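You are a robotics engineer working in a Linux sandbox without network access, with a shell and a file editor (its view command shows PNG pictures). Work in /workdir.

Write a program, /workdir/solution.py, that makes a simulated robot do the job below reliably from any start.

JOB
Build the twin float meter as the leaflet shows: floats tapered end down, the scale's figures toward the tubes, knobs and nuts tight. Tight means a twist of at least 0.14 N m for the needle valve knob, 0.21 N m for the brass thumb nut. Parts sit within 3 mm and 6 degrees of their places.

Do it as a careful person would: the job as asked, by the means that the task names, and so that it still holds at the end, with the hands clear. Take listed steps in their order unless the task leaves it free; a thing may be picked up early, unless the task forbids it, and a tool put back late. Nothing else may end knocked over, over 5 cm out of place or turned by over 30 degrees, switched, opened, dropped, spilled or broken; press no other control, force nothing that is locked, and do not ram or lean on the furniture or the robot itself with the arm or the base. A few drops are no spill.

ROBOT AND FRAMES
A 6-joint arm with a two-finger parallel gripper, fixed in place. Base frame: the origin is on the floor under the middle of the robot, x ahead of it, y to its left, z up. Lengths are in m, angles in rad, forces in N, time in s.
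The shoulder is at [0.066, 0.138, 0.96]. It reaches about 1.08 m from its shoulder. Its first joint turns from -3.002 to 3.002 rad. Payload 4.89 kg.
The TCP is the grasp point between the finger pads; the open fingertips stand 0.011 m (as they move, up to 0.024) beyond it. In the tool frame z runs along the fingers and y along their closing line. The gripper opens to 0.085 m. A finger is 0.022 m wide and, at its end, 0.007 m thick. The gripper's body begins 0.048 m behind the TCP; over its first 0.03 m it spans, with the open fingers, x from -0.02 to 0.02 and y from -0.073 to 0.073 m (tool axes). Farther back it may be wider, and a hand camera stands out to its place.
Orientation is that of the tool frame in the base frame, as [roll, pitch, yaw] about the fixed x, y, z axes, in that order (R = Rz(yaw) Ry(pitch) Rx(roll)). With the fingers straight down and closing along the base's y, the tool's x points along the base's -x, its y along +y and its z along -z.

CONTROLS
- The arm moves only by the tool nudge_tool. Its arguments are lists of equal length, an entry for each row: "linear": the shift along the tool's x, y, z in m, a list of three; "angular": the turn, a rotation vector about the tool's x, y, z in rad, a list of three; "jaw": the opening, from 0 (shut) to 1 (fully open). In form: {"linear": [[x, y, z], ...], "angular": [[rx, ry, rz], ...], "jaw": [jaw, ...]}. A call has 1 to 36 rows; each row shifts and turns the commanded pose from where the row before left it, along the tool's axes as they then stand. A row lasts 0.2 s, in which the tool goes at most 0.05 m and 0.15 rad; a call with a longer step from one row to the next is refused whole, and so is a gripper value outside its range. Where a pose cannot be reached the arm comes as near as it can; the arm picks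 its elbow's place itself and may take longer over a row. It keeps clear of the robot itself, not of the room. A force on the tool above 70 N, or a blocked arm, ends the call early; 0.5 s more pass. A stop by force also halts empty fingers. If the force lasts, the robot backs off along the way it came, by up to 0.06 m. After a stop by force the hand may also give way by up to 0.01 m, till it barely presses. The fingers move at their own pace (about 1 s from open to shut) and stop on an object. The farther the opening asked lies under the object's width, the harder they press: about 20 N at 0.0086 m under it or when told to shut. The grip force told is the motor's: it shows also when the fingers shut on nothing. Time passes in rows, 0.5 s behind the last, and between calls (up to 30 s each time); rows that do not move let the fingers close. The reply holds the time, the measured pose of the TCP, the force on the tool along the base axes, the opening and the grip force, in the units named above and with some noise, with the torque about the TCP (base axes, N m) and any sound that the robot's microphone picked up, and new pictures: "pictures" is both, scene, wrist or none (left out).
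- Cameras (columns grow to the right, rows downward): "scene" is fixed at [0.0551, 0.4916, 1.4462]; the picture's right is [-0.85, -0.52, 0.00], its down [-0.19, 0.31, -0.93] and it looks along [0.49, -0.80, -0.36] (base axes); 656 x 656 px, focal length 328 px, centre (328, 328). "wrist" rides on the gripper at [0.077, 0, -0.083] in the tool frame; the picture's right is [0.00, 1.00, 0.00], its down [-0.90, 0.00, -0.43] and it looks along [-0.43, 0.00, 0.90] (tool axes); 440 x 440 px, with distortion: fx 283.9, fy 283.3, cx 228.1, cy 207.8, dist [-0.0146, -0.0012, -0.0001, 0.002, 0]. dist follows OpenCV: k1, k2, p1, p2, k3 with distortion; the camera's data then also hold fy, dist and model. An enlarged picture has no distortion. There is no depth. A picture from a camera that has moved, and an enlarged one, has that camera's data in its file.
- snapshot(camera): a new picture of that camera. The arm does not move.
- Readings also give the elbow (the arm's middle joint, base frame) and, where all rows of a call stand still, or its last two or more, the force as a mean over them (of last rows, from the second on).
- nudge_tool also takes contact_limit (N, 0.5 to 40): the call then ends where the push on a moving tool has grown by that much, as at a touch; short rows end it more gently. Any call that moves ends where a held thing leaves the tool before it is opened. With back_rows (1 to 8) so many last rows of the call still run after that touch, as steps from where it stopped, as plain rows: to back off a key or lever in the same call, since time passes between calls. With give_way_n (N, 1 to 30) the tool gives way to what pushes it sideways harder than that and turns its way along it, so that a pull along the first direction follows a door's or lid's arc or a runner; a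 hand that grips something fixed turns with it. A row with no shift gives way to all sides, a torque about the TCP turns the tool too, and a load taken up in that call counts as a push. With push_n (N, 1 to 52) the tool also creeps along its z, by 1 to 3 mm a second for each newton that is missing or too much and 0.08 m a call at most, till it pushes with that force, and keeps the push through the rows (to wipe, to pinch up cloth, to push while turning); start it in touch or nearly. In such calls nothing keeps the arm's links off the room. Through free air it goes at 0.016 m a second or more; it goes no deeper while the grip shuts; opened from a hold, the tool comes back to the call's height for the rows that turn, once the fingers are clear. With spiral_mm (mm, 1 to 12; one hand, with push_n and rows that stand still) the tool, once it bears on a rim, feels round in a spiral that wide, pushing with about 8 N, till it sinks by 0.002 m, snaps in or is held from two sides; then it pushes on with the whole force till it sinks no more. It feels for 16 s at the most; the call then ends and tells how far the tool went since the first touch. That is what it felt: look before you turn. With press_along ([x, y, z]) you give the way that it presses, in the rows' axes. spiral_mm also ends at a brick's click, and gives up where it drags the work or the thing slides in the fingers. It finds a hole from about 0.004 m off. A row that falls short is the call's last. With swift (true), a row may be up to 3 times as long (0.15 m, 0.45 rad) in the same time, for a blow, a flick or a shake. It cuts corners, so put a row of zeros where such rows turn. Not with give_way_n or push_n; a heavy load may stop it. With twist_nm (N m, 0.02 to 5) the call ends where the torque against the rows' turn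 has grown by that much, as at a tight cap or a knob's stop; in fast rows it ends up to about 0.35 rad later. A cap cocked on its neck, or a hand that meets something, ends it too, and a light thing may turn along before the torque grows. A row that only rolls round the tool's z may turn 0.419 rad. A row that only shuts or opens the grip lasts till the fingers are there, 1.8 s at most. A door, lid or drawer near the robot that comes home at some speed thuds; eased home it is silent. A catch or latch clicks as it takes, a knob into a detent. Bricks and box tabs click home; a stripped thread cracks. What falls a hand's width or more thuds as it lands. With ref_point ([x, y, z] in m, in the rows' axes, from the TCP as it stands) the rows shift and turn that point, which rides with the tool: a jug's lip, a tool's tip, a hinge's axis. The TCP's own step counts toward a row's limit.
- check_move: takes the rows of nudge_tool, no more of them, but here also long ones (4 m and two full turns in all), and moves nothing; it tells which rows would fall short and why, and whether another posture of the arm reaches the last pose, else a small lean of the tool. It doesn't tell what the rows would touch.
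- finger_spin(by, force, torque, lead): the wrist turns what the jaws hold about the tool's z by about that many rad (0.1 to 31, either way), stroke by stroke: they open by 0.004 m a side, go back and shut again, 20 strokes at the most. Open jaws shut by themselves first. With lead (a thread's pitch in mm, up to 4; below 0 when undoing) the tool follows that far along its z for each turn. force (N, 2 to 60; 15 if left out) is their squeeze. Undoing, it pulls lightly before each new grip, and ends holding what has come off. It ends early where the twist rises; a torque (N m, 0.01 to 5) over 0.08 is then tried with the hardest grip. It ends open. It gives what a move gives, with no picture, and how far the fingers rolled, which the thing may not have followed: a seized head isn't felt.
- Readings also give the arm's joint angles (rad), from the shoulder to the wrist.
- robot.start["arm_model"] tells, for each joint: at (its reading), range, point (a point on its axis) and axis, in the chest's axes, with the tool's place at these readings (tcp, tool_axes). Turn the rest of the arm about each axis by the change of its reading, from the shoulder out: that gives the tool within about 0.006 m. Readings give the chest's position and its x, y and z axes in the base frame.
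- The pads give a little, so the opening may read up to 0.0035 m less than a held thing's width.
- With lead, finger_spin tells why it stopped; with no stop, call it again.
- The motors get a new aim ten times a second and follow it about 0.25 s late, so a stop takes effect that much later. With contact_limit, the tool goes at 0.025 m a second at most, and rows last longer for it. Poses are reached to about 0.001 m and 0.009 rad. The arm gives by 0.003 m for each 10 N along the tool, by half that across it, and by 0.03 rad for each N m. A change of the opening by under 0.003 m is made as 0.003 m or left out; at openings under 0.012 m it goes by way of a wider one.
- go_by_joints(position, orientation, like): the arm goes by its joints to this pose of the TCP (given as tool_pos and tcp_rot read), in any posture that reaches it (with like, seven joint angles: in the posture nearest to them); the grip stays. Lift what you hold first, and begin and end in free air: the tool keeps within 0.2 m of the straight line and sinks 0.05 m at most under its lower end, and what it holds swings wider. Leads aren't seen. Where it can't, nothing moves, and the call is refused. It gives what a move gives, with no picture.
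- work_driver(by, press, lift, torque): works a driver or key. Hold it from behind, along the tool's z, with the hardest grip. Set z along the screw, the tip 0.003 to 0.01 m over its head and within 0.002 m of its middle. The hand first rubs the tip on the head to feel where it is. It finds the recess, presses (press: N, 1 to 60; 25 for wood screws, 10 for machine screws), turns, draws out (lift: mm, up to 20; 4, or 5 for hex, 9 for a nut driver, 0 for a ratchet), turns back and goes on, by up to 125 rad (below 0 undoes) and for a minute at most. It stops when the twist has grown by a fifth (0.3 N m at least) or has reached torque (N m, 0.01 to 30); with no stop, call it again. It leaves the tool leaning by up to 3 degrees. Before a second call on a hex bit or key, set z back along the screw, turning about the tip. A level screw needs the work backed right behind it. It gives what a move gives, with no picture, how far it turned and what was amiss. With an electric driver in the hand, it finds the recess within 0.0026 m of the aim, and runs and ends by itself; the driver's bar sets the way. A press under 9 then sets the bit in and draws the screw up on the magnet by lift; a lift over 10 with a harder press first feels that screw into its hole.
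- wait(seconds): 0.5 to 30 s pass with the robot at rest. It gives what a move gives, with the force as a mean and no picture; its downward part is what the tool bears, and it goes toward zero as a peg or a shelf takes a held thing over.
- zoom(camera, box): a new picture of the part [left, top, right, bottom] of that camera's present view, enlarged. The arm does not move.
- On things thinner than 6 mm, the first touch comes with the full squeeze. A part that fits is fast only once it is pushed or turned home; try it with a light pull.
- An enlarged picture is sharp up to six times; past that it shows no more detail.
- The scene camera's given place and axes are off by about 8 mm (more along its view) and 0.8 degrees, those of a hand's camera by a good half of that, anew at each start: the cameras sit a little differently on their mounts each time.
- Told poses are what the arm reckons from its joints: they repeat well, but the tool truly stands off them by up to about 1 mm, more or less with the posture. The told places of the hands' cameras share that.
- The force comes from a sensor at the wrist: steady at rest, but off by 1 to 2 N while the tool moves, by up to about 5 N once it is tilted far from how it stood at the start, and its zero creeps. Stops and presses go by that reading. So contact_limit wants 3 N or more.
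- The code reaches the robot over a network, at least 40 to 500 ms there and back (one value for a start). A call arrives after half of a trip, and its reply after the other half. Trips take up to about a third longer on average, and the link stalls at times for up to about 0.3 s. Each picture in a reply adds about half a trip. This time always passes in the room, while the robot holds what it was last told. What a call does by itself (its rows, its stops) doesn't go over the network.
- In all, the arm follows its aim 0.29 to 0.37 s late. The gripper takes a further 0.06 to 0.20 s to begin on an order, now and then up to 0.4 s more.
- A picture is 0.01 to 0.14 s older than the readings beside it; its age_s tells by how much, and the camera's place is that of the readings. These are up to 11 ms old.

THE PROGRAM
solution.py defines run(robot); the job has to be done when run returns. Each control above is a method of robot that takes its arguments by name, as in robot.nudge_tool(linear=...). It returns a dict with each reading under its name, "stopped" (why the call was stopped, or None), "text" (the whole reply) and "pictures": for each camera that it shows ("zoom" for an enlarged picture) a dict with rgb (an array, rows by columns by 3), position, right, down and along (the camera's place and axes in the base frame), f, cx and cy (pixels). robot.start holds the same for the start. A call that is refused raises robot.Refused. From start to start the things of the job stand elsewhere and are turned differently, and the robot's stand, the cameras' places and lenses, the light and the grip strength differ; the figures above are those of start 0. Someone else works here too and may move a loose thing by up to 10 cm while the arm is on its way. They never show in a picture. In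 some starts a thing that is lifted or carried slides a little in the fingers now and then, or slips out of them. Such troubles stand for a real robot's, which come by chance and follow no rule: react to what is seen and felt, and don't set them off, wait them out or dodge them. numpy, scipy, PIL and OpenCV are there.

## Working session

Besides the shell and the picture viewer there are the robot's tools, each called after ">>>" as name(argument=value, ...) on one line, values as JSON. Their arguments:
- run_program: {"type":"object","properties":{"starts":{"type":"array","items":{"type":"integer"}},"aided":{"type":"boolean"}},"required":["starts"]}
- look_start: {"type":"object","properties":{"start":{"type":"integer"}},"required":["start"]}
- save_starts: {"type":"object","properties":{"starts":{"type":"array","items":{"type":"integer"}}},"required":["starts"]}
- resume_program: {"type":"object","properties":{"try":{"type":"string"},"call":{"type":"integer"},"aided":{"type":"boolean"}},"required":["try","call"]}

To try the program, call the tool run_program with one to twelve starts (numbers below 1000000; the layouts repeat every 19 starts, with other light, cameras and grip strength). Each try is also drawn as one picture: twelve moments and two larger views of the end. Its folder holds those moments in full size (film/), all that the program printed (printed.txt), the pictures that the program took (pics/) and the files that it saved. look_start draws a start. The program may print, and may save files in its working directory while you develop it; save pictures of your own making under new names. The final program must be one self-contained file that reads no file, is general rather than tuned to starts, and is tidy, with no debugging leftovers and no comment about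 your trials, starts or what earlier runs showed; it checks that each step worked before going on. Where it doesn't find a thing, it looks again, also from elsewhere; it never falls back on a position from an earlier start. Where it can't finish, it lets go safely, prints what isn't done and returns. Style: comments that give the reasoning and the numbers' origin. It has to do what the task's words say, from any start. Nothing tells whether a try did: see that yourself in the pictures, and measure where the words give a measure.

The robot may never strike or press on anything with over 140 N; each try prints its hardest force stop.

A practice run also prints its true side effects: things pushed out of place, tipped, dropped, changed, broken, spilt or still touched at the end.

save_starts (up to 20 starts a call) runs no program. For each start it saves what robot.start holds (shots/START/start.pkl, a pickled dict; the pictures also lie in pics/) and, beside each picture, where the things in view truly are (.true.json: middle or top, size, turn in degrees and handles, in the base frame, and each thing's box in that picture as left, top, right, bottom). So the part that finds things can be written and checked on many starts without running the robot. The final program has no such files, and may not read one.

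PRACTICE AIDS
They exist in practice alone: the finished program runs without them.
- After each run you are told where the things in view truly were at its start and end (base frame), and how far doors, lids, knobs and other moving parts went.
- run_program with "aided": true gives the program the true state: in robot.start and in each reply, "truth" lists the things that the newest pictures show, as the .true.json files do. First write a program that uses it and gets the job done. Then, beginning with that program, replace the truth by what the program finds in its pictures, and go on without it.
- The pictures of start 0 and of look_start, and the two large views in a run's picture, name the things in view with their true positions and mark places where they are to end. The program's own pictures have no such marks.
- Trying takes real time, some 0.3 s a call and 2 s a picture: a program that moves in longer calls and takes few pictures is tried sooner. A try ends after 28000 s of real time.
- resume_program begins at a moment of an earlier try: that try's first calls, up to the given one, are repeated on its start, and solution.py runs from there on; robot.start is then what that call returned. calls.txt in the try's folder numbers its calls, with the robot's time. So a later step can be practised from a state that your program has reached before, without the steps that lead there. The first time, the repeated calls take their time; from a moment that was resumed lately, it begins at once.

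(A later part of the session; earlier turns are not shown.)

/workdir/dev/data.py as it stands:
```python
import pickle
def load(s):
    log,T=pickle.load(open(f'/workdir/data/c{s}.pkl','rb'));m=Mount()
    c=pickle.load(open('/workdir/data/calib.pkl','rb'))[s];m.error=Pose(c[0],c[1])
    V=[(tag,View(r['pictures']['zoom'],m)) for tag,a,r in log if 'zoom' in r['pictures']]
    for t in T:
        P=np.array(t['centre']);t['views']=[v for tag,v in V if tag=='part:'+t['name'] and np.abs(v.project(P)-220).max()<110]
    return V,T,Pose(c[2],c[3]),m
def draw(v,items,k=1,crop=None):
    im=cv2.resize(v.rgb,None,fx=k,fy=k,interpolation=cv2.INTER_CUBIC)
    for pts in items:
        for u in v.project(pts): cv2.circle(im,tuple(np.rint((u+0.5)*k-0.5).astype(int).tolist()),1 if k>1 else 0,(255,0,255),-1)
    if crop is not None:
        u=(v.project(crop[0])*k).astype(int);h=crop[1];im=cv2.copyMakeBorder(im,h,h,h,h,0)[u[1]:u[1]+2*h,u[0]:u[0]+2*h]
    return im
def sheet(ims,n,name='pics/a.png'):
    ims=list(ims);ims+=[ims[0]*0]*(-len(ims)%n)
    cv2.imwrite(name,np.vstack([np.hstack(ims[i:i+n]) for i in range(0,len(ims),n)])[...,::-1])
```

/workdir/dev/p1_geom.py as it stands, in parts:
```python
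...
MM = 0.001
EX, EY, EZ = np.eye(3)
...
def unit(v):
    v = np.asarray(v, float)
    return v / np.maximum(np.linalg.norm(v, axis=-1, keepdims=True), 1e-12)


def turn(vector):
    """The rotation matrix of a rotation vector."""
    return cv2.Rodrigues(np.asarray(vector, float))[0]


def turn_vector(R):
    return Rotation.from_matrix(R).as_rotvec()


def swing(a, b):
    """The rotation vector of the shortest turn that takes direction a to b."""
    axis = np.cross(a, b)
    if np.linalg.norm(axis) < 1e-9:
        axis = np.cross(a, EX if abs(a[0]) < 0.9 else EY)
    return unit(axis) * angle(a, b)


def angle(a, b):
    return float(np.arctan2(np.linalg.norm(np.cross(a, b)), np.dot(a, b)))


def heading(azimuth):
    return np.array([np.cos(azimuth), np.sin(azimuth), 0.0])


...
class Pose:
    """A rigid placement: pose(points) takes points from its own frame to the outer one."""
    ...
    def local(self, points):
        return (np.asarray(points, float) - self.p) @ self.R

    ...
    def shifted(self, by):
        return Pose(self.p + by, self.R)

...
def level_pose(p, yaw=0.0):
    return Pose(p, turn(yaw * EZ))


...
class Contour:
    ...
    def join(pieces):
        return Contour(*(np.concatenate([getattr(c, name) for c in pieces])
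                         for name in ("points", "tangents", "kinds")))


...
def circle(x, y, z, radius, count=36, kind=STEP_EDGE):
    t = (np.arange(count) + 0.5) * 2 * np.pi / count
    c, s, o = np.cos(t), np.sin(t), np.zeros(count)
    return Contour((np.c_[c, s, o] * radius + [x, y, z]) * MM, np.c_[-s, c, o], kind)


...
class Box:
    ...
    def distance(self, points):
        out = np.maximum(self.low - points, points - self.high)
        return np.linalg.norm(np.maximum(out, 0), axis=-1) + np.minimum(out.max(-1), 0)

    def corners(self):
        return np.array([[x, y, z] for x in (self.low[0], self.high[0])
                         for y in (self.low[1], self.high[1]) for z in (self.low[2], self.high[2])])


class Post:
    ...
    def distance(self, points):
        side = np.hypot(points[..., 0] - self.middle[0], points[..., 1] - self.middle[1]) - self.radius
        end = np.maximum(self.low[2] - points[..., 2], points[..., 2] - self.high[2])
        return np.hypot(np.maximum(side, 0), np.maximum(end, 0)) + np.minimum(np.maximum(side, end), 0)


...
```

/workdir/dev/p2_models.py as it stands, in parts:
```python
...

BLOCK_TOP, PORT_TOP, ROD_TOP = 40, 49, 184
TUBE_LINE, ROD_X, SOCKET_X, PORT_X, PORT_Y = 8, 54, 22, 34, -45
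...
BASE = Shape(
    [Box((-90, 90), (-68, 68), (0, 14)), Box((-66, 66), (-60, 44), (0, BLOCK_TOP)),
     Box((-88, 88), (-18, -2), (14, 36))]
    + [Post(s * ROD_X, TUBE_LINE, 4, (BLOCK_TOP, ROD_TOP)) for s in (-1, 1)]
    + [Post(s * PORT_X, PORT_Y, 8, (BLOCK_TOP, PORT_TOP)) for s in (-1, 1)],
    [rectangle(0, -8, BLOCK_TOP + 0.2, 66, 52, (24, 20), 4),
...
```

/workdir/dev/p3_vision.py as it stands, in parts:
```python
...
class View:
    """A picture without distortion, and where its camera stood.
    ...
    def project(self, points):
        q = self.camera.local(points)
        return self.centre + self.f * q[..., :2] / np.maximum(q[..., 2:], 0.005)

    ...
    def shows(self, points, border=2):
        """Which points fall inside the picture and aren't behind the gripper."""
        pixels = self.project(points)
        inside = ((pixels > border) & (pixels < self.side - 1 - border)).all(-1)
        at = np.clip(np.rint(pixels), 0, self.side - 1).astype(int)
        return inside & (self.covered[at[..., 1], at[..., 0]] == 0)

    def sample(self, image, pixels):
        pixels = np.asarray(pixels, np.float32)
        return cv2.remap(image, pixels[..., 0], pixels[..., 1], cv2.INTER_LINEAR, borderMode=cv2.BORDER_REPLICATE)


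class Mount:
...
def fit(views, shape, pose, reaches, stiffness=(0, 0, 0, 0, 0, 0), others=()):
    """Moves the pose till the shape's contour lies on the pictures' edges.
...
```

View /workdir/start0/pics/000_scene.png

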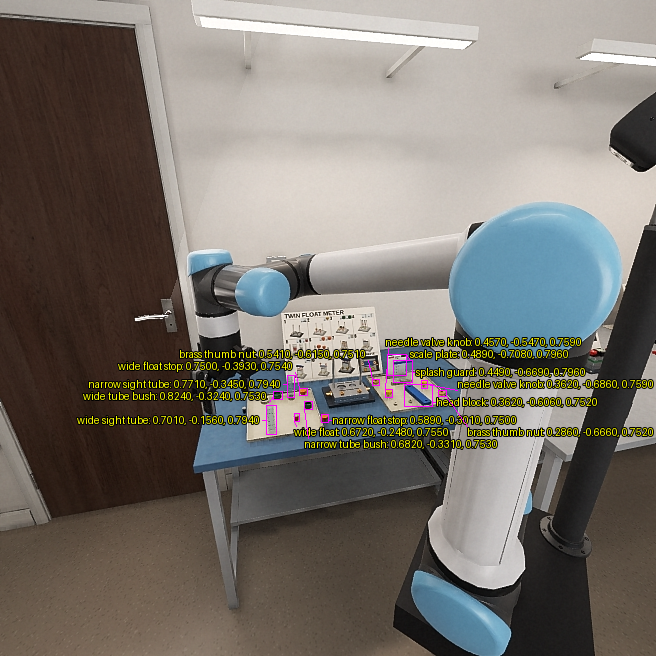

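```bash
cd /workdir && ls runs pics && python3 -c "
import pickle
log,T=pickle.load(open('data/c0.pkl','rb'))
for t in T: print(t)
s=pickle.load(open('shots/0/start.pkl','rb'))
print({k:v for k,v in s.items() if k not in('pictures','text','truth')})
print(s['text'])
"
```

```text
pics:
a.png
m0.png
m12.png
m18.png
m6.png

runs:
002_start2
003_start1
004_start1
005_start5
006_start2
006_start3
007_start0
007_start1
007_start2
007_start3
007_start4
007_start5
007_start6
007_start7
007_start8
007_start9
008_start10
008_start11
008_start12
008_start13
008_start14
008_start15
008_start16
008_start17
008_start18
{'name': 'tube parts tray', 'centre': [0.74, -0.257, 0.748], 'size': [0.25, 0.26, 0.016], 'yaw': -135.0, 'tilt': 0, 'foot_top_z': [0.74, 0.756]}
{'name': 'float meter base', 'centre': [0.597, -0.477, 0.832], 'size': [0.18, 0.136, 0.184], 'yaw': -135.0, 'tilt': 0, 'foot_top_z': [0.74, 0.924]}
{'name': 'wide tube bush', 'centre': [0.824, -0.324, 0.753], 'size': [0.033, 0.033, 0.018], 'yaw': -43.0, 'tilt': 0, 'foot_top_z': [0.744, 0.762]}
{'name': 'wide sight tube', 'centre': [0.701, -0.156, 0.794], 'size': [0.026, 0.026, 0.1], 'yaw': 0.0, 'tilt': 0, 'foot_top_z': [0.744, 0.844]}
{'name': 'wide float', 'centre': [0.672, -0.248, 0.755], 'size': [0.018, 0.018, 0.023], 'yaw': 132.0, 'tilt': 0, 'foot_top_z': [0.744, 0.767]}
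{'name': 'wide float stop', 'centre': [0.75, -0.393, 0.754], 'size': [0.029, 0.029, 0.02], 'yaw': -154.0, 'tilt': 0, 'foot_top_z': [0.744, 0.764]}
{'name': 'narrow tube bush', 'centre': [0.682, -0.331, 0.753], 'size': [0.027, 0.027, 0.018], 'yaw': -125.0, 'tilt': 0, 'foot_top_z': [0.744, 0.762]}
{'name': 'narrow sight tube', 'centre': [0.771, -0.345, 0.794], 'size': [0.02, 0.02, 0.1], 'yaw': -135.0, 'tilt': 0, 'foot_top_z': [0.744, 0.844]}
{'name': 'narrow float', 'centre': [0.862, -0.187, 0.751], 'size': [0.013, 0.013, 0.023], 'yaw': 83.0, 'tilt': 0, 'foot_top_z': [0.74, 0.763]}
{'name': 'narrow float stop', 'centre': [0.589, -0.301, 0.75], 'size': [0.023, 0.023, 0.02], 'yaw': -111.0, 'tilt': 0, 'foot_top_z': [0.74, 0.76]}
{'name': 'scale plate', 'centre': [0.489, -0.708, 0.796], 'size': [0.08, 0.004, 0.104], 'yaw': -134.0, 'tilt': 0, 'foot_top_z': [0.744, 0.848]}
{'name': 'splash guard', 'centre': [0.449, -0.669, 0.796], 'size': [0.08, 0.004, 0.104], 'yaw': -134.0, 'tilt': 0, 'foot_top_z': [0.744, 0.848]}
{'name': 'head block', 'centre': [0.362, -0.606, 0.752], 'size': [0.132, 0.034, 0.016], 'yaw': -36.0, 'tilt': 0, 'foot_top_z': [0.744, 0.76]}
{'name': 'needle valve knob', 'centre': [0.362, -0.686, 0.759], 'size': [0.026, 0.026, 0.03], 'yaw': -112.0, 'tilt': 0, 'foot_top_z': [0.744, 0.774]}
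{'name': 'brass thumb nut', 'centre': [0.541, -0.615, 0.751], 'size': [0.028, 0.028, 0.015], 'yaw': 137.0, 'tilt': 0, 'foot_top_z': [0.744, 0.759]}
{'name': 'needle valve knob', 'centre': [0.457, -0.547, 0.759], 'size': [0.026, 0.026, 0.03], 'yaw': 48.0, 'tilt': 0, 'foot_top_z': [0.744, 0.774]}
{'name': 'brass thumb nut', 'centre': [0.286, -0.666, 0.752], 'size': [0.028, 0.028, 0.015], 'yaw': 123.0, 'tilt': 6, 'foot_top_z': [0.743, 0.762]}
{'name': 'frame parts tray', 'centre': [0.415, -0.636, 0.75], 'size': [0.25, 0.26, 0.02], 'yaw': -134.0, 'tilt': 0, 'foot_top_z': [0.74, 0.76]}
{'stopped': None, 'clock': 0.0, 'tool_pos': [0.549, 0.112, 1.0731], 'tcp_rot': [-3.14, 0.002, 3.14], 'wrist_force': [0.0, 0.0, 0.0], 'ft_torque': [0.0, 0.0, 0.0], 'finger_gap': 0.0852, 'grip_force': 0.0, 'joint angles': [-0.044, -0.005, 0.0, 1.756, 1.752, 1.573, -0.042], 'elbow': [0.058, 0.0069, 1.3849], 'chest position': [-0.0003, -0.0002, 0.96], 'chest axes': [[1.0, -0.0002, 0.0], [0.0002, 1.0, 0.0], [0.0, 0.0, 1.0]], 'arm_model': {'at': [-0.04398, -0.00524, 0.0, 1.7558, 1.75196, 1.57237, -0.04259], 'range': [[-2.96706, 2.96706], [-1.65806, 1.95477], [0.0, 0.0], [0.03491, 2.86234], [-1.15192, 4.76475], [-2.96706, 2.96706], [-3.05433, 3.05433]], 'point': [[0.06, 0.0, 0.0], [0.0661, 0.1379, 0.0], [0.0661, 0.1379, 0.0], [0.0581, 0.0071, 0.425], [0.4434, -0.0099, 0.3549], [0.449, 0.117, 0.3549], [0.549, 0.1125, 0.255]], 'axis': [[0.0, 0.0, 1.0], [0.044, 0.999, 0.0], [0.0, 0.0, 0.0], [0.044, 0.999, 0.0], [-0.044, -0.999, 0.0], [-0.999, 0.044, -0.0014], [0.0013, -0.0016, -1.0]], 'slides': [False, False, False, False, False, False, False], 'tcp': [0.5492, 0.1122, 0.113], 'tool_axes': [[-1.0, 0.0014, -0.0013], [0.0014, 1.0, -0.0016], [0.0013, -0.0016, -1.0]]}}
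clock: 0.0
tool_pos: [0.549, 0.112, 1.0731]
tcp_rot: [-3.14, 0.002, 3.14]
wrist_force: [0.0, 0.0, 0.0]
ft_torque: [0.0, 0.0, 0.0]
finger_gap: 0.0852
grip_force: 0.0
joint angles: [-0.044, -0.005, 0.0, 1.756, 1.752, 1.573, -0.042]
elbow: [0.058, 0.0069, 1.3849]
chest position: [-0.0003, -0.0002, 0.96]
chest axes: [[1.0, -0.0002, 0.0], [0.0002, 1.0, 0.0], [0.0, 0.0, 1.0]]
```

```bash
cd /workdir && cat > dev/t5.py <<'E'
import pickle,cv2,numpy as np
log,T=pickle.load(open('data/c2.pkl','rb'))
ims=[]
for tag,a,r in log:
    if tag in('over','overz','base','top'):
        for k,p in r['pictures'].items(): ims.append(p['rgb'])
ims+=[ims[0]*0]*(-len(ims)%4)
cv2.imwrite('pics/a.png',np.vstack([np.hstack(ims[i:i+4]) for i in range(0,len(ims),4)])[...,::-1])
E
python3 dev/t5.py; ls runs/002_start2 runs/002_start2/pics runs/003_start1/pics runs/004_start1/pics | head -80
```

```text
runs/002_start2:
pics

runs/002_start2/pics:
000_scene.json
000_scene.png
000_wrist.json
000_wrist.png

runs/003_start1/pics:
000_scene.json
000_scene.png
000_wrist.json
000_wrist.png
002_wrist.json
002_wrist.png
003_zoom.json
003_zoom.png
004_zoom.json
004_zoom.png
005_zoom.json
005_zoom.png
006_zoom.json
006_zoom.png
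007_zoom.json
007_zoom.png
008_zoom.json
008_zoom.png
009_zoom.json
009_zoom.png
010_zoom.json
010_zoom.png
012_zoom.json
012_zoom.png
013_zoom.json
013_zoom.png
014_zoom.json
014_zoom.png
015_zoom.json
015_zoom.png
016_zoom.json
016_zoom.png

runs/004_start1/pics:
000_scene.json
000_scene.png
000_wrist.json
000_wrist.png
002_wrist.json
002_wrist.png
003_zoom.json
003_zoom.png
004_zoom.json
004_zoom.png
005_zoom.json
005_zoom.png
006_zoom.json
006_zoom.png
007_zoom.json
007_zoom.png
008_wrist.json
008_wrist.png
010_zoom.json
010_zoom.png
011_zoom.json
011_zoom.png
012_wrist.json
012_wrist.png
013_zoom.json
013_zoom.png
014_zoom.json
014_zoom.png
015_wrist.json
015_wrist.png
017_zoom.json
017_zoom.png
018_zoom.json
018_zoom.png
019_wrist.json
019_wrist.png
```

View /workdir/pics/a.png

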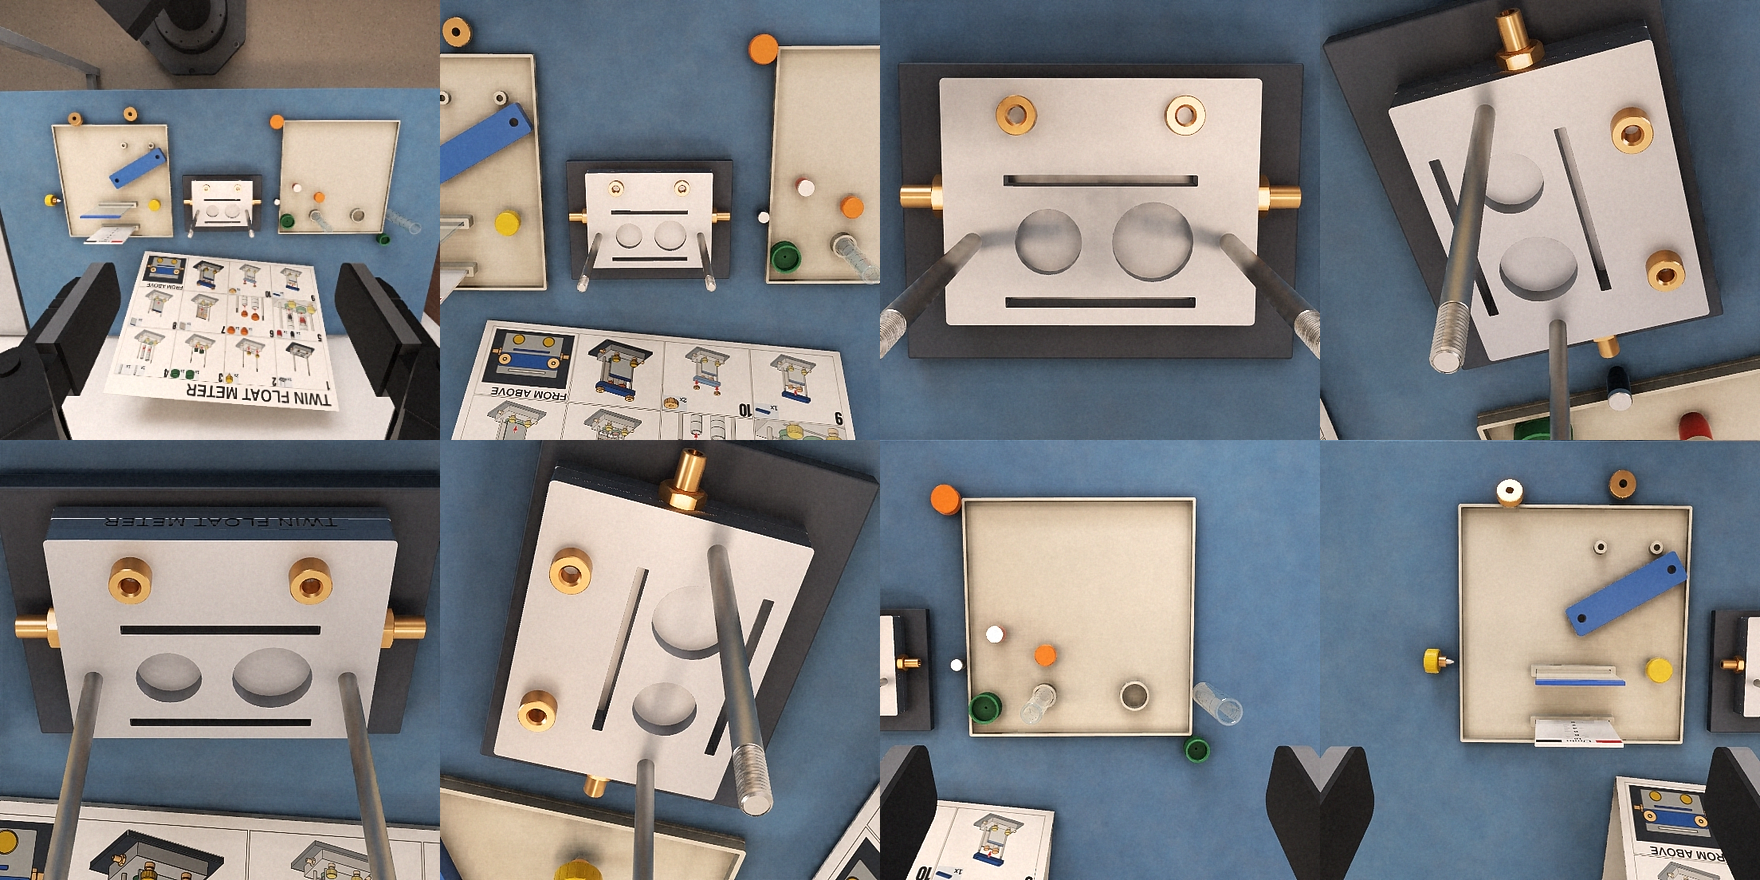

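```bash
cd /workdir && cat > dev/p4_arm.py <<'E'


# ------------------------------------------------------------------- the arm

FULL_GAP = 85 * MM


def fingertip(gap):
    """How far the fingertips stand beyond the TCP: the fingers swing on links of 57.5 mm."""
    return float(np.sqrt(57.5 ** 2 - (gap / MM / 2 - 5.5) ** 2) - 33) * MM


def shell(outline, half_width, spacing):
    """Points all over a slab whose (y, z) outline is given; it reaches half_width(z) to each side."""
    outline = np.array(outline, np.float32)
    rim = np.concatenate([np.linspace(a, b, int(np.linalg.norm(b - a) / spacing) + 1, endpoint=False)
                          for a, b in zip(outline, np.roll(outline, -1, 0))])
    low, high = outline.min(0), outline.max(0)
    face = [(y, z) for y in np.arange(low[0], high[0], spacing) for z in np.arange(low[1], high[1], spacing)
            if cv2.pointPolygonTest(outline, (float(y), float(z)), True) > spacing / 2]
    points = [(s * half_width(z), y, z) for y, z in face for s in (-1, 1)]
    for y, z in rim:
        points += [(x, y, z) for x in np.linspace(-half_width(z), half_width(z), int(2 * half_width(z) / spacing) + 2)]
    return np.array(points)


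@functools.lru_cache(None)
def gripper_balls(gap_mm):
    """The hand's surface as small balls (x, y, z, radius) in the tool frame, at an opening.

    The sizes come from the task's figures and from pictures of the hand. Where the balls lie
    far apart, or the sizes are less sure, their radius makes up for it.
    """
    face, tip = gap_mm / 2, fingertip(gap_mm * MM) / MM
    knuckle = np.interp(gap_mm, (0, 40, 85), (63, 69, 72)), np.interp(gap_mm, (0, 40, 85), (-66, -77, -90))
    finger = [
        (shell([(face, tip), (face + 7, tip), (face + 7, tip - 38), (face, tip - 38)], lambda z: 11, 2.5), 0.0),
        (shell([(face + 7, tip - 7), (face + 13, tip - 7), (face + 28, tip - 40), (face + 7, tip - 40)],
               lambda z: 7.5, 3.5), 0.5),
        (shell([(face, tip - 40), (face + 28, tip - 40), (face + 35, tip - 53), knuckle, (45, -104), (0, -104), (0, -48)],
               lambda z: np.interp(z, (-70, -40, -30), (19.5, 18, 13.5)), 6), 1.5)]
    pieces = [(points * [1, s, 1], radius) for points, radius in finger for s in (-1, 1)]
    pieces.append((np.concatenate([circle(0, 0, z, 35, 28).points / MM for z in range(-180, -90, 10)]), 4.0))
    for near, far, low, high, half in ((66, 96, -119, -88, 20), (35, 66, -119, -92, 14), (-55, -32, -123, -87, 16)):
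        block = shell([(near, low), (far, low), (far, high), (near, high)], lambda z, half=half: half, 6)
        pieces.append((block[:, [1, 0, 2]], 2.0))
    return np.concatenate([np.c_[points, np.full(len(points), radius)] for points, radius in pieces]) * MM


class Linkage:
    """The arm's joints: after the first, three parallel axes, then an offset wrist."""
    STRETCH = 0.25  # the least bend of the elbow that is used: a straight arm can't follow a line
    RESERVE = 0.08  # of each joint's range

    def __init__(self, start):
        model = start["arm_model"]
        point, axis = np.array(model["point"]), np.array(model["axis"])
        self.root = start["chest position"] + point[0]
        self.upper, self.fore = (np.linalg.norm(np.cross(point[b] - point[a], axis[1])) for a, b in ((1, 3), (3, 4)))
        self.side = (point[5] - point[0]) @ axis[1]
        self.offset = abs((point[6] - point[5]) @ axis[5])
        self.hand = (model["tcp"] - point[5]) @ axis[6]
        self.low, self.high = np.delete(model["range"], 2, 0).T + [[self.RESERVE], [-self.RESERVE]]
        self.low[2] = self.STRETCH

    def wrist(self, position, z):
        """The wrist's middle, the first joint's angle, the parallel axes and the wrist's offset."""
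        middle = position - self.hand * z
        out = middle - self.root
        azimuth = np.arctan2(out[1], out[0]) - np.arcsin(min(self.side / np.hypot(*out[:2]), 1))
        across = heading(azimuth + np.pi / 2)
        return middle, azimuth, across, unit(np.cross(z, across))

    def roll(self, pose):
        ahead = self.wrist(pose.p, pose.axis)[3]
        return float(np.arctan2(ahead @ pose.R[:, 1], -ahead @ pose.R[:, 0]))

    def rolled(self, position, z, roll):
        x = turn(z * roll) @ -self.wrist(position, z)[3]
        return Pose(position, np.c_[x, np.cross(z, x), z])

    def solve(self, pose):
        """The joint angles for a pose and balls round the forearm and wrist, or None out of reach."""
        middle, azimuth, across, ahead = self.wrist(pose.p, pose.axis)
        corner, forward = middle - self.offset * ahead, heading(azimuth)
        far, high = (corner - self.root) @ forward, corner[2] - self.root[2]
        bend = (far ** 2 + high ** 2 - self.upper ** 2 - self.fore ** 2) / (2 * self.upper * self.fore)
        elbow = np.arccos(np.clip(bend, -1, 1))
        shoulder = np.arctan2(far, high) - np.arctan2(self.fore * np.sin(elbow), self.upper + self.fore * np.cos(elbow))
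        angles = np.array([azimuth, shoulder, elbow, shoulder + elbow + np.arctan2(ahead[2], ahead @ forward),
                           angle(pose.axis, across), self.roll(pose)])
        if (angles < self.low).any() or (angles > self.high).any():
            return None
        joint = self.root + self.upper * (np.sin(shoulder) * forward + np.cos(shoulder) * EZ)
        chain = [joint, corner - self.side * across, corner, middle - 0.02 * pose.axis, middle + 0.06 * pose.axis]
        centres = np.concatenate([np.linspace(a, b, 6) for a, b in zip(chain, chain[1:])])
        return angles, np.c_[centres, np.full(len(centres), 0.052)]

    def way(self, a, b, stride, swerve):
        """Poses after a up to b, on a straight line; the last joint keeps within its range."""
        tilt, rolls = swing(a.axis, b.axis), (self.roll(a), self.roll(b))
        count = int(max(np.linalg.norm(b.p - a.p) / stride,
                        (np.linalg.norm(tilt) + abs(rolls[1] - rolls[0])) / swerve)) + 1
        return [self.rolled(a.p + t * (b.p - a.p), turn(t * tilt) @ a.axis, rolls[0] + t * (rolls[1] - rolls[0]))
                for t in np.arange(1, count + 1) / count]


class Arm:
    """Moves the tool from its measured pose, and keeps the latest readings."""
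    ROWS = 36

    def __init__(self, robot):
        self.robot, self.linkage = robot, Linkage(robot.start)
        self.note(robot.start)
        self.jaw = float(np.clip(self.gap / FULL_GAP, 0, 1))

    def note(self, reply):
        self.reply = reply
        self.pose = Pose(reply["tool_pos"], Rotation.from_euler("xyz", reply["tcp_rot"]).as_matrix())
        self.force, self.torque = np.array(reply["wrist_force"]), np.array(reply["ft_torque"])
        self.gap, self.stopped = reply["finger_gap"], reply["stopped"]
        return reply

    def follow(self, poses, rest=2, **options):
        """Runs through the poses, a row each, then stands for some rows. False if it was stopped."""
        rows = []
        for a, b in zip([self.pose] + poses, poses):
            shift, spin = b.p - a.p, turn_vector(a.R.T @ b.R)
            # A row takes 0.05 m and 0.15 rad at most.
            count = int(max(np.linalg.norm(shift) / 0.049, np.linalg.norm(spin) / 0.149)) + 1
            rows += [((shift / count @ a.R @ turn(spin * k / count)).tolist(), (spin / count).tolist())
                     for k in range(count)]
        rows += [([0, 0, 0], [0, 0, 0])] * rest
        for first in range(0, len(rows), self.ROWS):
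            linear, angular = zip(*rows[first:first + self.ROWS])
            self.note(self.robot.nudge_tool(linear=list(linear), angular=list(angular),
                                            jaw=[self.jaw] * len(linear), **options))
            if self.stopped:
                return False
        return True

    def line(self, goal, stride=0.02, **options):
        """A straight, short move, at a stride (m) a row."""
        start, spin = self.pose, turn_vector(goal.R @ self.pose.R.T)
        count = int(max(np.linalg.norm(goal.p - start.p) / stride, np.linalg.norm(spin) / 0.1)) + 1
        return self.follow([Pose(start.p + t * (goal.p - start.p), turn(t * spin) @ start.R)
                            for t in np.arange(1, count + 1) / count], **options)

    def shift(self, by, stride=0.02, **options):
        return self.line(self.pose.shifted(by), stride, **options)

    def settle(self, goal):
        """Poses are reached to about 1 mm but read to 0.1 mm, so the rest is made up in small steps."""
        for _ in range(3):
            if np.linalg.norm(goal.p - self.pose.p) < 0.2 * MM and np.linalg.norm(turn_vector(goal.R @ self.pose.R.T)) < 0.002:
                return
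            self.line(goal)

    def set_gap(self, gap):
        self.jaw = float(np.clip(gap / FULL_GAP, 0, 1))
        self.follow([], rest=2)
E
cat > dev/build.py <<'E'
import sys,glob
parts=sorted(glob.glob('/workdir/dev/p[0-9]_*.py'))
extra=[a for a in sys.argv[1:]]
src=''.join(open(p).read() for p in parts)+''.join('\n\n'+open(e).read() for e in extra)
open('/workdir/solution.py','w').write(src)
compile(src,'solution.py','exec');print(len(src.splitlines()),'lines')
E
cat > dev/lib.py <<'E'
import glob,pickle,sys,time
for _p in sorted(glob.glob('/workdir/dev/p[0-9]_*.py')): exec(compile(open(_p).read(),_p,'exec'))
exec(open('/workdir/dev/data.py').read())
E
sed -i '1i import functools\n' dev/p1_geom.py
cat > dev/t6.py <<'E'
exec(open('dev/lib.py').read())
s=pickle.load(open('shots/0/start.pkl','rb'));L=Linkage(s);print(vars(L))
log,T=pickle.load(open('data/c0.pkl','rb'))
for tag,a,r in log[::6]:
    P=Pose(a['tool_pos'],Rotation.from_euler('xyz',a['tcp_rot']).as_matrix());q=L.solve(P)
    print(None if q is None else (q[0]-np.delete(a['joint angles'],2)).round(3),np.round(a['joint angles'],2),np.abs(L.rolled(P.p,P.axis,L.roll(P)).R-P.R).max())
t=time.time();print(len(gripper_balls(30)),time.time()-t)
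im=np.full((900,1600,3),255,np.uint8)
for k,g in enumerate((30,85)):
  for x,y,z,r in gripper_balls(g)/MM:
    cv2.circle(im,(int(200+800*k+y*2.4),int(600+z*2.4)),max(1,int(r*2.4)),(0,0,0),1);cv2.circle(im,(int(560+800*k+x*2.4),int(600+z*2.4)),max(1,int(r*2.4)),(0,0,0),1)
cv2.imwrite('pics/a.png',im[100:700])
E
python3 dev/t6.py
```

```text
{'root': array([ 5.97e-02, -2.00e-04,  9.60e-01]), 'upper': np.float64(0.42499249863878774), 'fore': np.float64(0.3919814008198094), 'side': np.float64(0.133999), 'offset': np.float64(0.09995814000000003), 'hand': np.float64(0.24203794), 'low': array([-2.88706, -1.57806,  0.25   , -1.07192, -2.88706, -2.97433]), 'high': array([2.88706, 1.87477, 2.78234, 4.68475, 2.88706, 2.97433])}
[-0.     0.002 -0.002 -0.002  0.001  0.001] [-1.    0.33  0.    0.74  0.92  1.6  -0.21] 2.220446049250313e-16
None [-0.59  0.98  0.    0.08  0.73  1.51  0.22] 2.220446049250313e-16
[ 0.001 -0.     0.     0.002  0.    -0.   ] [-0.73 -0.02  0.    1.63  1.72  1.53 -0.51] 1.6653345369377348e-16
[ 0.001  0.001  0.001  0.002 -0.001 -0.   ] [-1.35 -0.06  0.    1.66  1.73  1.58  0.06] 2.220446049250313e-16
[ 0.001 -0.     0.     0.001  0.     0.002] [-1.68  0.36  0.    1.5   1.87  1.47 -1.55] 2.220446049250313e-16
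[ 0.001 -0.001 -0.     0.002  0.001  0.002] [-1.27  0.45  0.    1.38  1.88  1.48 -1.14] 1.3877787807814457e-16
[ 0.001  0.001 -0.     0.    -0.     0.   ] [-0.66  0.48  0.    1.34  1.92  1.53 -0.55] 2.220446049250313e-16
[ 0.001 -0.     0.001  0.001 -0.001 -0.001] [-0.61  0.69  0.    0.94  1.58  1.51  0.91] 3.3306690738754696e-16
[-0.     0.001 -0.     0.002 -0.002 -0.001] [-1.14  0.38  0.    1.51  1.81  1.54  0.38] 1.1796119636642288e-16
3294 0.006541728973388672
```

View /workdir/pics/a.png

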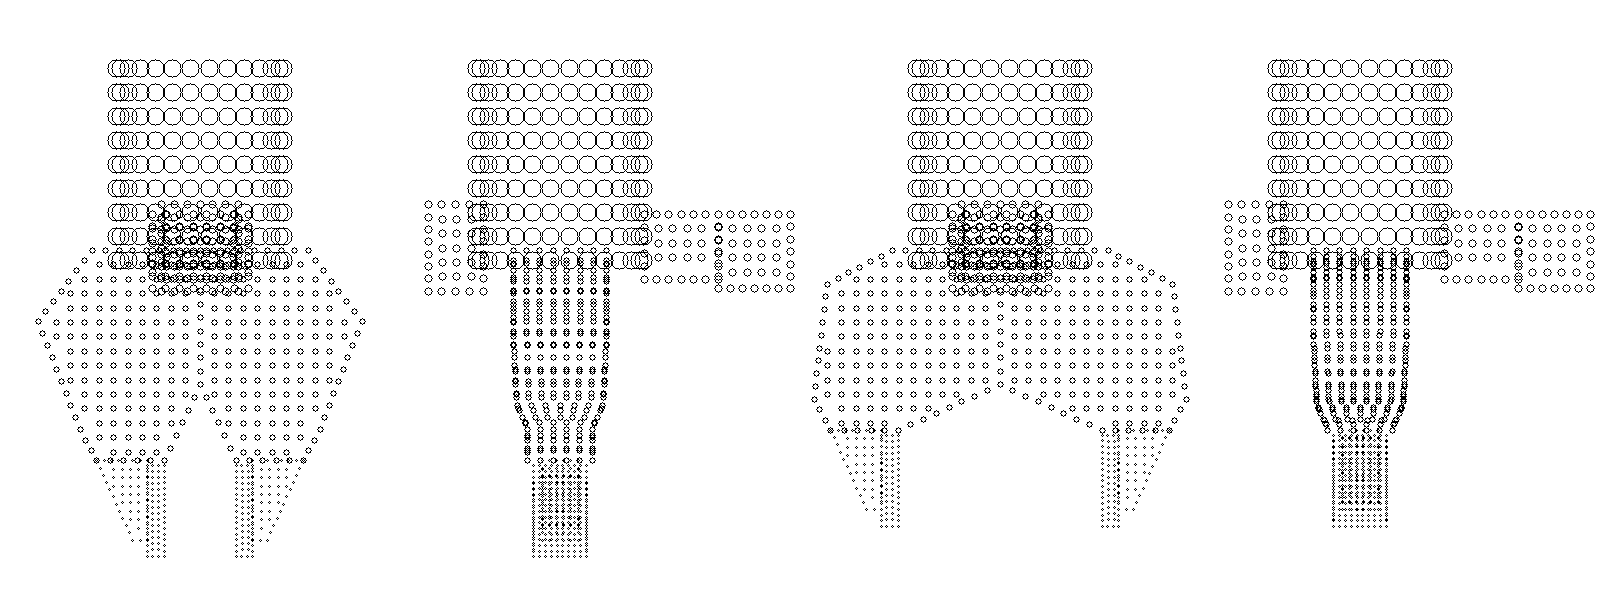

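```bash
cd /workdir && cat > dev/p5_world.py <<'E'


# ------------------------------------------------------- what stands where

class Trouble(Exception):
    """A step didn't work; the message says what was seen or felt."""


class Thing:
    def __init__(self, name, shape, pose=None):
        self.name, self.shape, self.pose = name, shape, pose

    @property
    def middle(self):
        return self.pose(self.shape.middle)

    def balls(self):
        """Balls that cover the thing, in its own frame."""
        size = self.shape.high - self.shape.low
        counts = np.ceil(size / (8 * MM)).astype(int)
        cells = (np.indices(counts).reshape(3, -1).T + 0.5) / counts
        return np.c_[self.shape.low + cells * size, np.full(len(cells), 4 * MM)]


def placed(balls, pose):
    return np.c_[pose(balls[:, :3]), balls[:, 3]]


class Obstacles:
    """The solids of some things, as they stand now, and the bench's top."""
    FAR = 25 * MM

    def __init__(self, things, bench_height):
        self.bench_height = bench_height
        self.solids = [(solid, thing.pose) for thing in things for solid in thing.shape.solids]
        corners = np.array([pose(box_corners(solid)) for solid, pose in self.solids]).reshape(-1, 8, 3)
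        self.low, self.high = corners.min(1) - self.FAR, corners.max(1) + self.FAR

    def gaps(self, balls):
        """The least gap of a set of balls (or of each of several sets) to each solid nearby."""
        x, y, z, radius = np.moveaxis(balls, -1, 0)
        gaps = [(z - radius).min(-1) - self.bench_height]
        low, high = np.array([[c.min(), c.max()] for c in (x, y, z)]).T
        for k in np.flatnonzero(((self.low < high) & (self.high > low)).all(1)):
            (x0, y0, _), (x1, y1, z1) = self.low[k], self.high[k]
            near = (z < z1) & (x > x0) & (x < x1) & (y > y0) & (y < y1)
            if near.any():
                solid, pose = self.solids[k]
                gap = np.full(near.shape, self.FAR)
                gap[near] = solid.distance(pose.local(balls[near][:, :3])) - radius[near]
                gaps.append(gap.min(-1))
        return np.array(gaps)

    def clearance(self, balls):
        return self.gaps(balls).min(0)

    def crowding(self, balls):
        """A cost for passing near things: about 1 for each at 1 mm, and no way at all under that."""
        gaps = self.gaps(balls)
        return np.where(gaps.min(0) < 0.8 * MM, np.inf, np.exp((MM - np.maximum(gaps, 0)) / (3 * MM)).sum(0))


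class World:
    """All that is known of the bench, and the arm that moves over it."""

    def __init__(self, robot):
        self.robot, self.arm = robot, Arm(robot)
        self.bench_height = BENCH_HEIGHT
        self.things = []
        self.held, self.in_hand = None, None

    def standing(self, *but):
        return [t for t in self.things if t.pose is not None and t is not self.held and t not in but]

    def obstacles(self, *but):
        return Obstacles(self.standing(*but), self.bench_height)

    def moving_balls(self):
        balls = gripper_balls(round(self.arm.gap / MM))
        return balls if self.held is None else np.r_[balls, placed(self.held.balls(), self.in_hand)]

    def clearance(self, pose, balls, obstacles):
        """Of the hand and the arm at a pose of the tool; below zero also where it is out of reach."""
        posture = self.arm.linkage.solve(pose)
        return -1.0 if posture is None else obstacles.clearance(np.r_[placed(balls, pose), posture[1]])

    def raised(self, pose, height):
        """The pose taken up to a height, and drawn toward the robot as far as the reach asks."""
        pose = pose.shifted(max(height - pose.p[2], 0) * EZ)
        inward = unit((self.arm.linkage.root - pose.p) * [1, 1, 0])
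        for _ in range(20):
            if self.arm.linkage.solve(pose) is not None:
                break
            pose = self.arm.linkage.rolled(pose.p + 0.015 * inward, pose.axis, self.arm.linkage.roll(pose))
        return pose

    def route(self, goal):
        """Corner poses of the lowest clear way to the goal: up, across and down again.

        Nothing on the bench overhangs, so straight up and down are clear wherever their ends are.
        """
        start, way = self.arm.pose, self.arm.linkage.way
        balls, obstacles = self.moving_balls(), self.obstacles()
        for height in np.arange(min(start.p[2], goal.p[2]), max(start.p[2], goal.p[2]) + 0.3, 0.025):
            up, over = self.raised(start, height), self.raised(goal, height)
            legs = [(up, over, 15 * MM)]
            legs += [(a, b, 0.0) for a, b in ((start, up), (goal, over)) if np.linalg.norm((b.p - a.p)[:2]) > MM]
            if all(self.clearance(pose, balls, obstacles) > room
                   for a, b, room in legs for pose in [b] + way(a, b, 0.02, 0.12) + ([a] if room else [])):
                return [start, up, over, goal]
        raise Trouble("no clear way for the arm")

    def travel(self, goal):
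        corners, poses = self.route(goal), []
        for a, b in zip(corners, corners[1:]):
            if np.linalg.norm(b.p - a.p) > 0.1 * MM or not np.allclose(a.R, b.R, atol=1e-3):
                # The arm follows late and cuts corners, so it stands a row at each.
                poses += self.arm.linkage.way(a, b, 0.04, 0.14) + [b]
        if not self.arm.follow(poses):
            raise Trouble(f"the arm was stopped on its way: {self.arm.stopped}")
E
python3 - <<'E'
import re
p='/workdir/dev/p1_geom.py';s=open(p).read()
s=s.replace('''
    def corners(self):
        return np.array([[x, y, z] for x in (self.low[0], self.high[0])
                         for y in (self.low[1], self.high[1]) for z in (self.low[2], self.high[2])])
''','''

def box_corners(solid):
    """The corners of the box round a solid or a shape."""
    return np.array(list(itertools.product(*zip(solid.low, solid.high))))
''').replace('import functools\n','import functools\nimport itertools\n')
open(p,'w').write(s)
p='/workdir/dev/p2_models.py';s=open(p).read()
s=s.replace('BLOCK_TOP, PORT_TOP','BENCH_HEIGHT = 0.74\n\nBLOCK_TOP, PORT_TOP',1)
open(p,'w').write(s)
E
cat >> dev/p3_vision.py <<'E'


class Plan:
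    """A square grid over a level plane, on which pictures are redrawn as if seen from above."""

    def __init__(self, middle, half, cell):
        self.cell, self.corner = cell, np.asarray(middle[:2]) - half
        count = int(2 * half / cell)
        self.places = self.corner + cell * np.dstack(np.meshgrid(np.arange(count), np.arange(count)))

    def draw(self, view, image, height, unseen=0.0):
        points = np.dstack([self.places, np.full(self.places.shape[:2], height)])
        drawn = view.sample(image.astype(np.float32), view.project(points))
        drawn[~view.shows(points)] = unseen
        return drawn

    def find(self, drawn, pattern, yaws):
        """Where a pattern fits best, as (likeness, x, y, yaw); it lists rectangles (x0, x1, y0, y1, value)."""
        best = (-np.inf,)
        half = int(np.hypot(*np.abs([r[:4] for r in pattern]).reshape(-1, 2, 2).max((0, 2))) * MM / self.cell) + 1
        around = np.dstack(np.meshgrid(*[np.arange(-half, half + 1)] * 2)) * self.cell / MM
        for yaw in yaws:
            x, y = np.moveaxis(around @ turn(yaw * EZ)[:2, :2], -1, 0)
            kernel = np.zeros(x.shape, np.float32)
            for x0, x1, y0, y1, value in pattern:
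                kernel[(x > x0) & (x < x1) & (y > y0) & (y < y1)] = value
            # The light and the dark part of the pattern count the same.
            kernel /= np.where(kernel > 0, kernel[kernel > 0].sum(), -kernel[kernel < 0].sum())
            _, likeness, _, (column, row) = cv2.minMaxLoc(cv2.filter2D(drawn, -1, kernel, borderType=cv2.BORDER_CONSTANT))
            best = max(best, (likeness, *self.places[row, column], yaw))
        return best
E
cat > dev/t7.py <<'E'
exec(open('dev/lib.py').read())
BASE_PATTERN=[(-80,80,-68,58,-1),(-66,66,-60,44,1),(-40,40,-20.5,-15.5,-3),(-40,40,31.5,36.5,-3)]
def light(view):
    g=view.rgb.min(2).astype('f4');return np.clip(g/np.percentile(g,90),0,1)
for s in range(19):
    log,T=pickle.load(open(f'data/c{s}.pkl','rb'));m=Mount()
    b=[t for t in T if 'base' in t['name']][0];yaw0=np.radians(b['yaw']);out=[]
    for tag,a,r in log:
        if tag not in('overz','base'): continue
        v=View(r['pictures']['zoom'],m);t=time.time()
        if tag=='overz': pl=Plan(b['centre'],0.35,0.003);yaws=yaw0+np.arange(-.6,.61,.06)
        else: pl=Plan(b['centre'],0.13,0.0015);yaws=yaw0+np.arange(-.12,.121,.02)
        l,x,y,yaw=pl.find(pl.draw(v,light(v),0.78,0.3),BASE_PATTERN,yaws)
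        P=level_pose([x,y,.74],yaw)
        P2,sup=fit([v],BASE,P,[5,4,4,3,3,2,2,1.5,1,1],stiffness=(0,0,.2,100,100,0))
        out.append(f"{l:.2f} {np.hypot(x-b['centre'][0],y-b['centre'][1])*1e3:4.1f} {sup:.2f}|")
    print(s,*out,round(time.time()-t,2))
E
python3 dev/t7.py
```

```text
0 0.62  2.2 0.82| 0.57  1.1 0.76| 0.58  1.4 0.84| 0.52  1.1 0.84| 0.55  2.1 0.80| 0.08
1 0.58  7.3 0.67| 0.52  5.1 0.75| 0.49  7.4 0.77| 0.46  8.1 0.81| 0.47  7.1 0.77| 0.08
2 0.59  2.2 0.70| 0.51  1.1 0.73| 0.48  2.5 0.78| 0.46  1.1 0.86| 0.47  0.7 0.78| 0.12
3 0.61 12.8 0.76| 0.55 10.6 0.79| 0.52 12.7 0.83| 0.54 13.8 0.86| 0.52 10.7 0.81| 0.12
4 0.62  7.1 0.81| 0.57  4.7 0.81| 0.54  4.5 0.83| 0.49  4.7 0.83| 0.56  5.9 0.83| 0.13
5 0.52  7.1 0.54| 0.48  2.7 0.64| 0.48  2.5 0.66| 0.47  4.7 0.63| 0.47  4.5 0.67| 0.12
6 0.49  1.4 0.61| 0.50  2.1 0.65| 0.45  0.7 0.69| 0.45  2.1 0.70| 0.47  0.7 0.66| 0.13
7 0.57 11.2 0.65| 0.60  7.0 0.63| 0.55  6.0 0.68| 0.51  8.7 0.58| 0.53  8.1 0.69| 0.12
8 0.59  7.1 0.73| 0.55  4.1 0.74| 0.53  4.5 0.80| 0.52  5.6 0.86| 0.49  4.0 0.77| 0.12
9 0.55  5.1 0.54| 0.46  4.1 0.61| 0.42  6.0 0.59| 0.46  4.0 0.59| 0.44  5.1 0.63| 0.12
10 0.55  6.4 0.66| 0.48  4.5 0.69| 0.47  4.7 0.75| 0.51  6.5 0.74| 0.47  5.1 0.73| 0.12
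11 0.54  4.1 0.64| 0.52  2.8 0.68| 0.50  4.3 0.68| 0.52  2.8 0.66| 0.50  3.2 0.68| 0.12
12 0.61  5.1 0.80| 0.57  4.7 0.77| 0.57  4.0 0.82| 0.52  4.1 0.88| 0.57  4.3 0.81| 0.13
13 0.59 15.3 0.82| 0.55  9.7 0.80| 0.50 11.3 0.82| 0.52 13.0 0.87| 0.53 13.6 0.83| 0.13
14 0.55  9.4 0.64| 0.49  9.4 0.73| 0.49 10.7 0.76| 0.46  8.9 0.78| 0.46  8.7 0.72| 0.12
15 0.61  6.4 0.80| 0.59  5.5 0.82| 0.53  5.1 0.80| 0.55  7.3 0.87| 0.51  6.8 0.82| 0.08
16 0.49  7.3 0.56| 0.52  4.3 0.61| 0.50  4.0 0.61| 0.47  5.6 0.59| 0.48  4.0 0.65| 0.08
17 0.56  5.7 0.68| 0.51  3.5 0.66| 0.49  3.2 0.74| 0.49  3.5 0.63| 0.47  2.2 0.78| 0.08
18 0.61 10.0 0.74| 0.54  5.1 0.68| 0.54  5.9 0.78| 0.53  6.6 0.88| 0.52  5.4 0.77| 0.12
```

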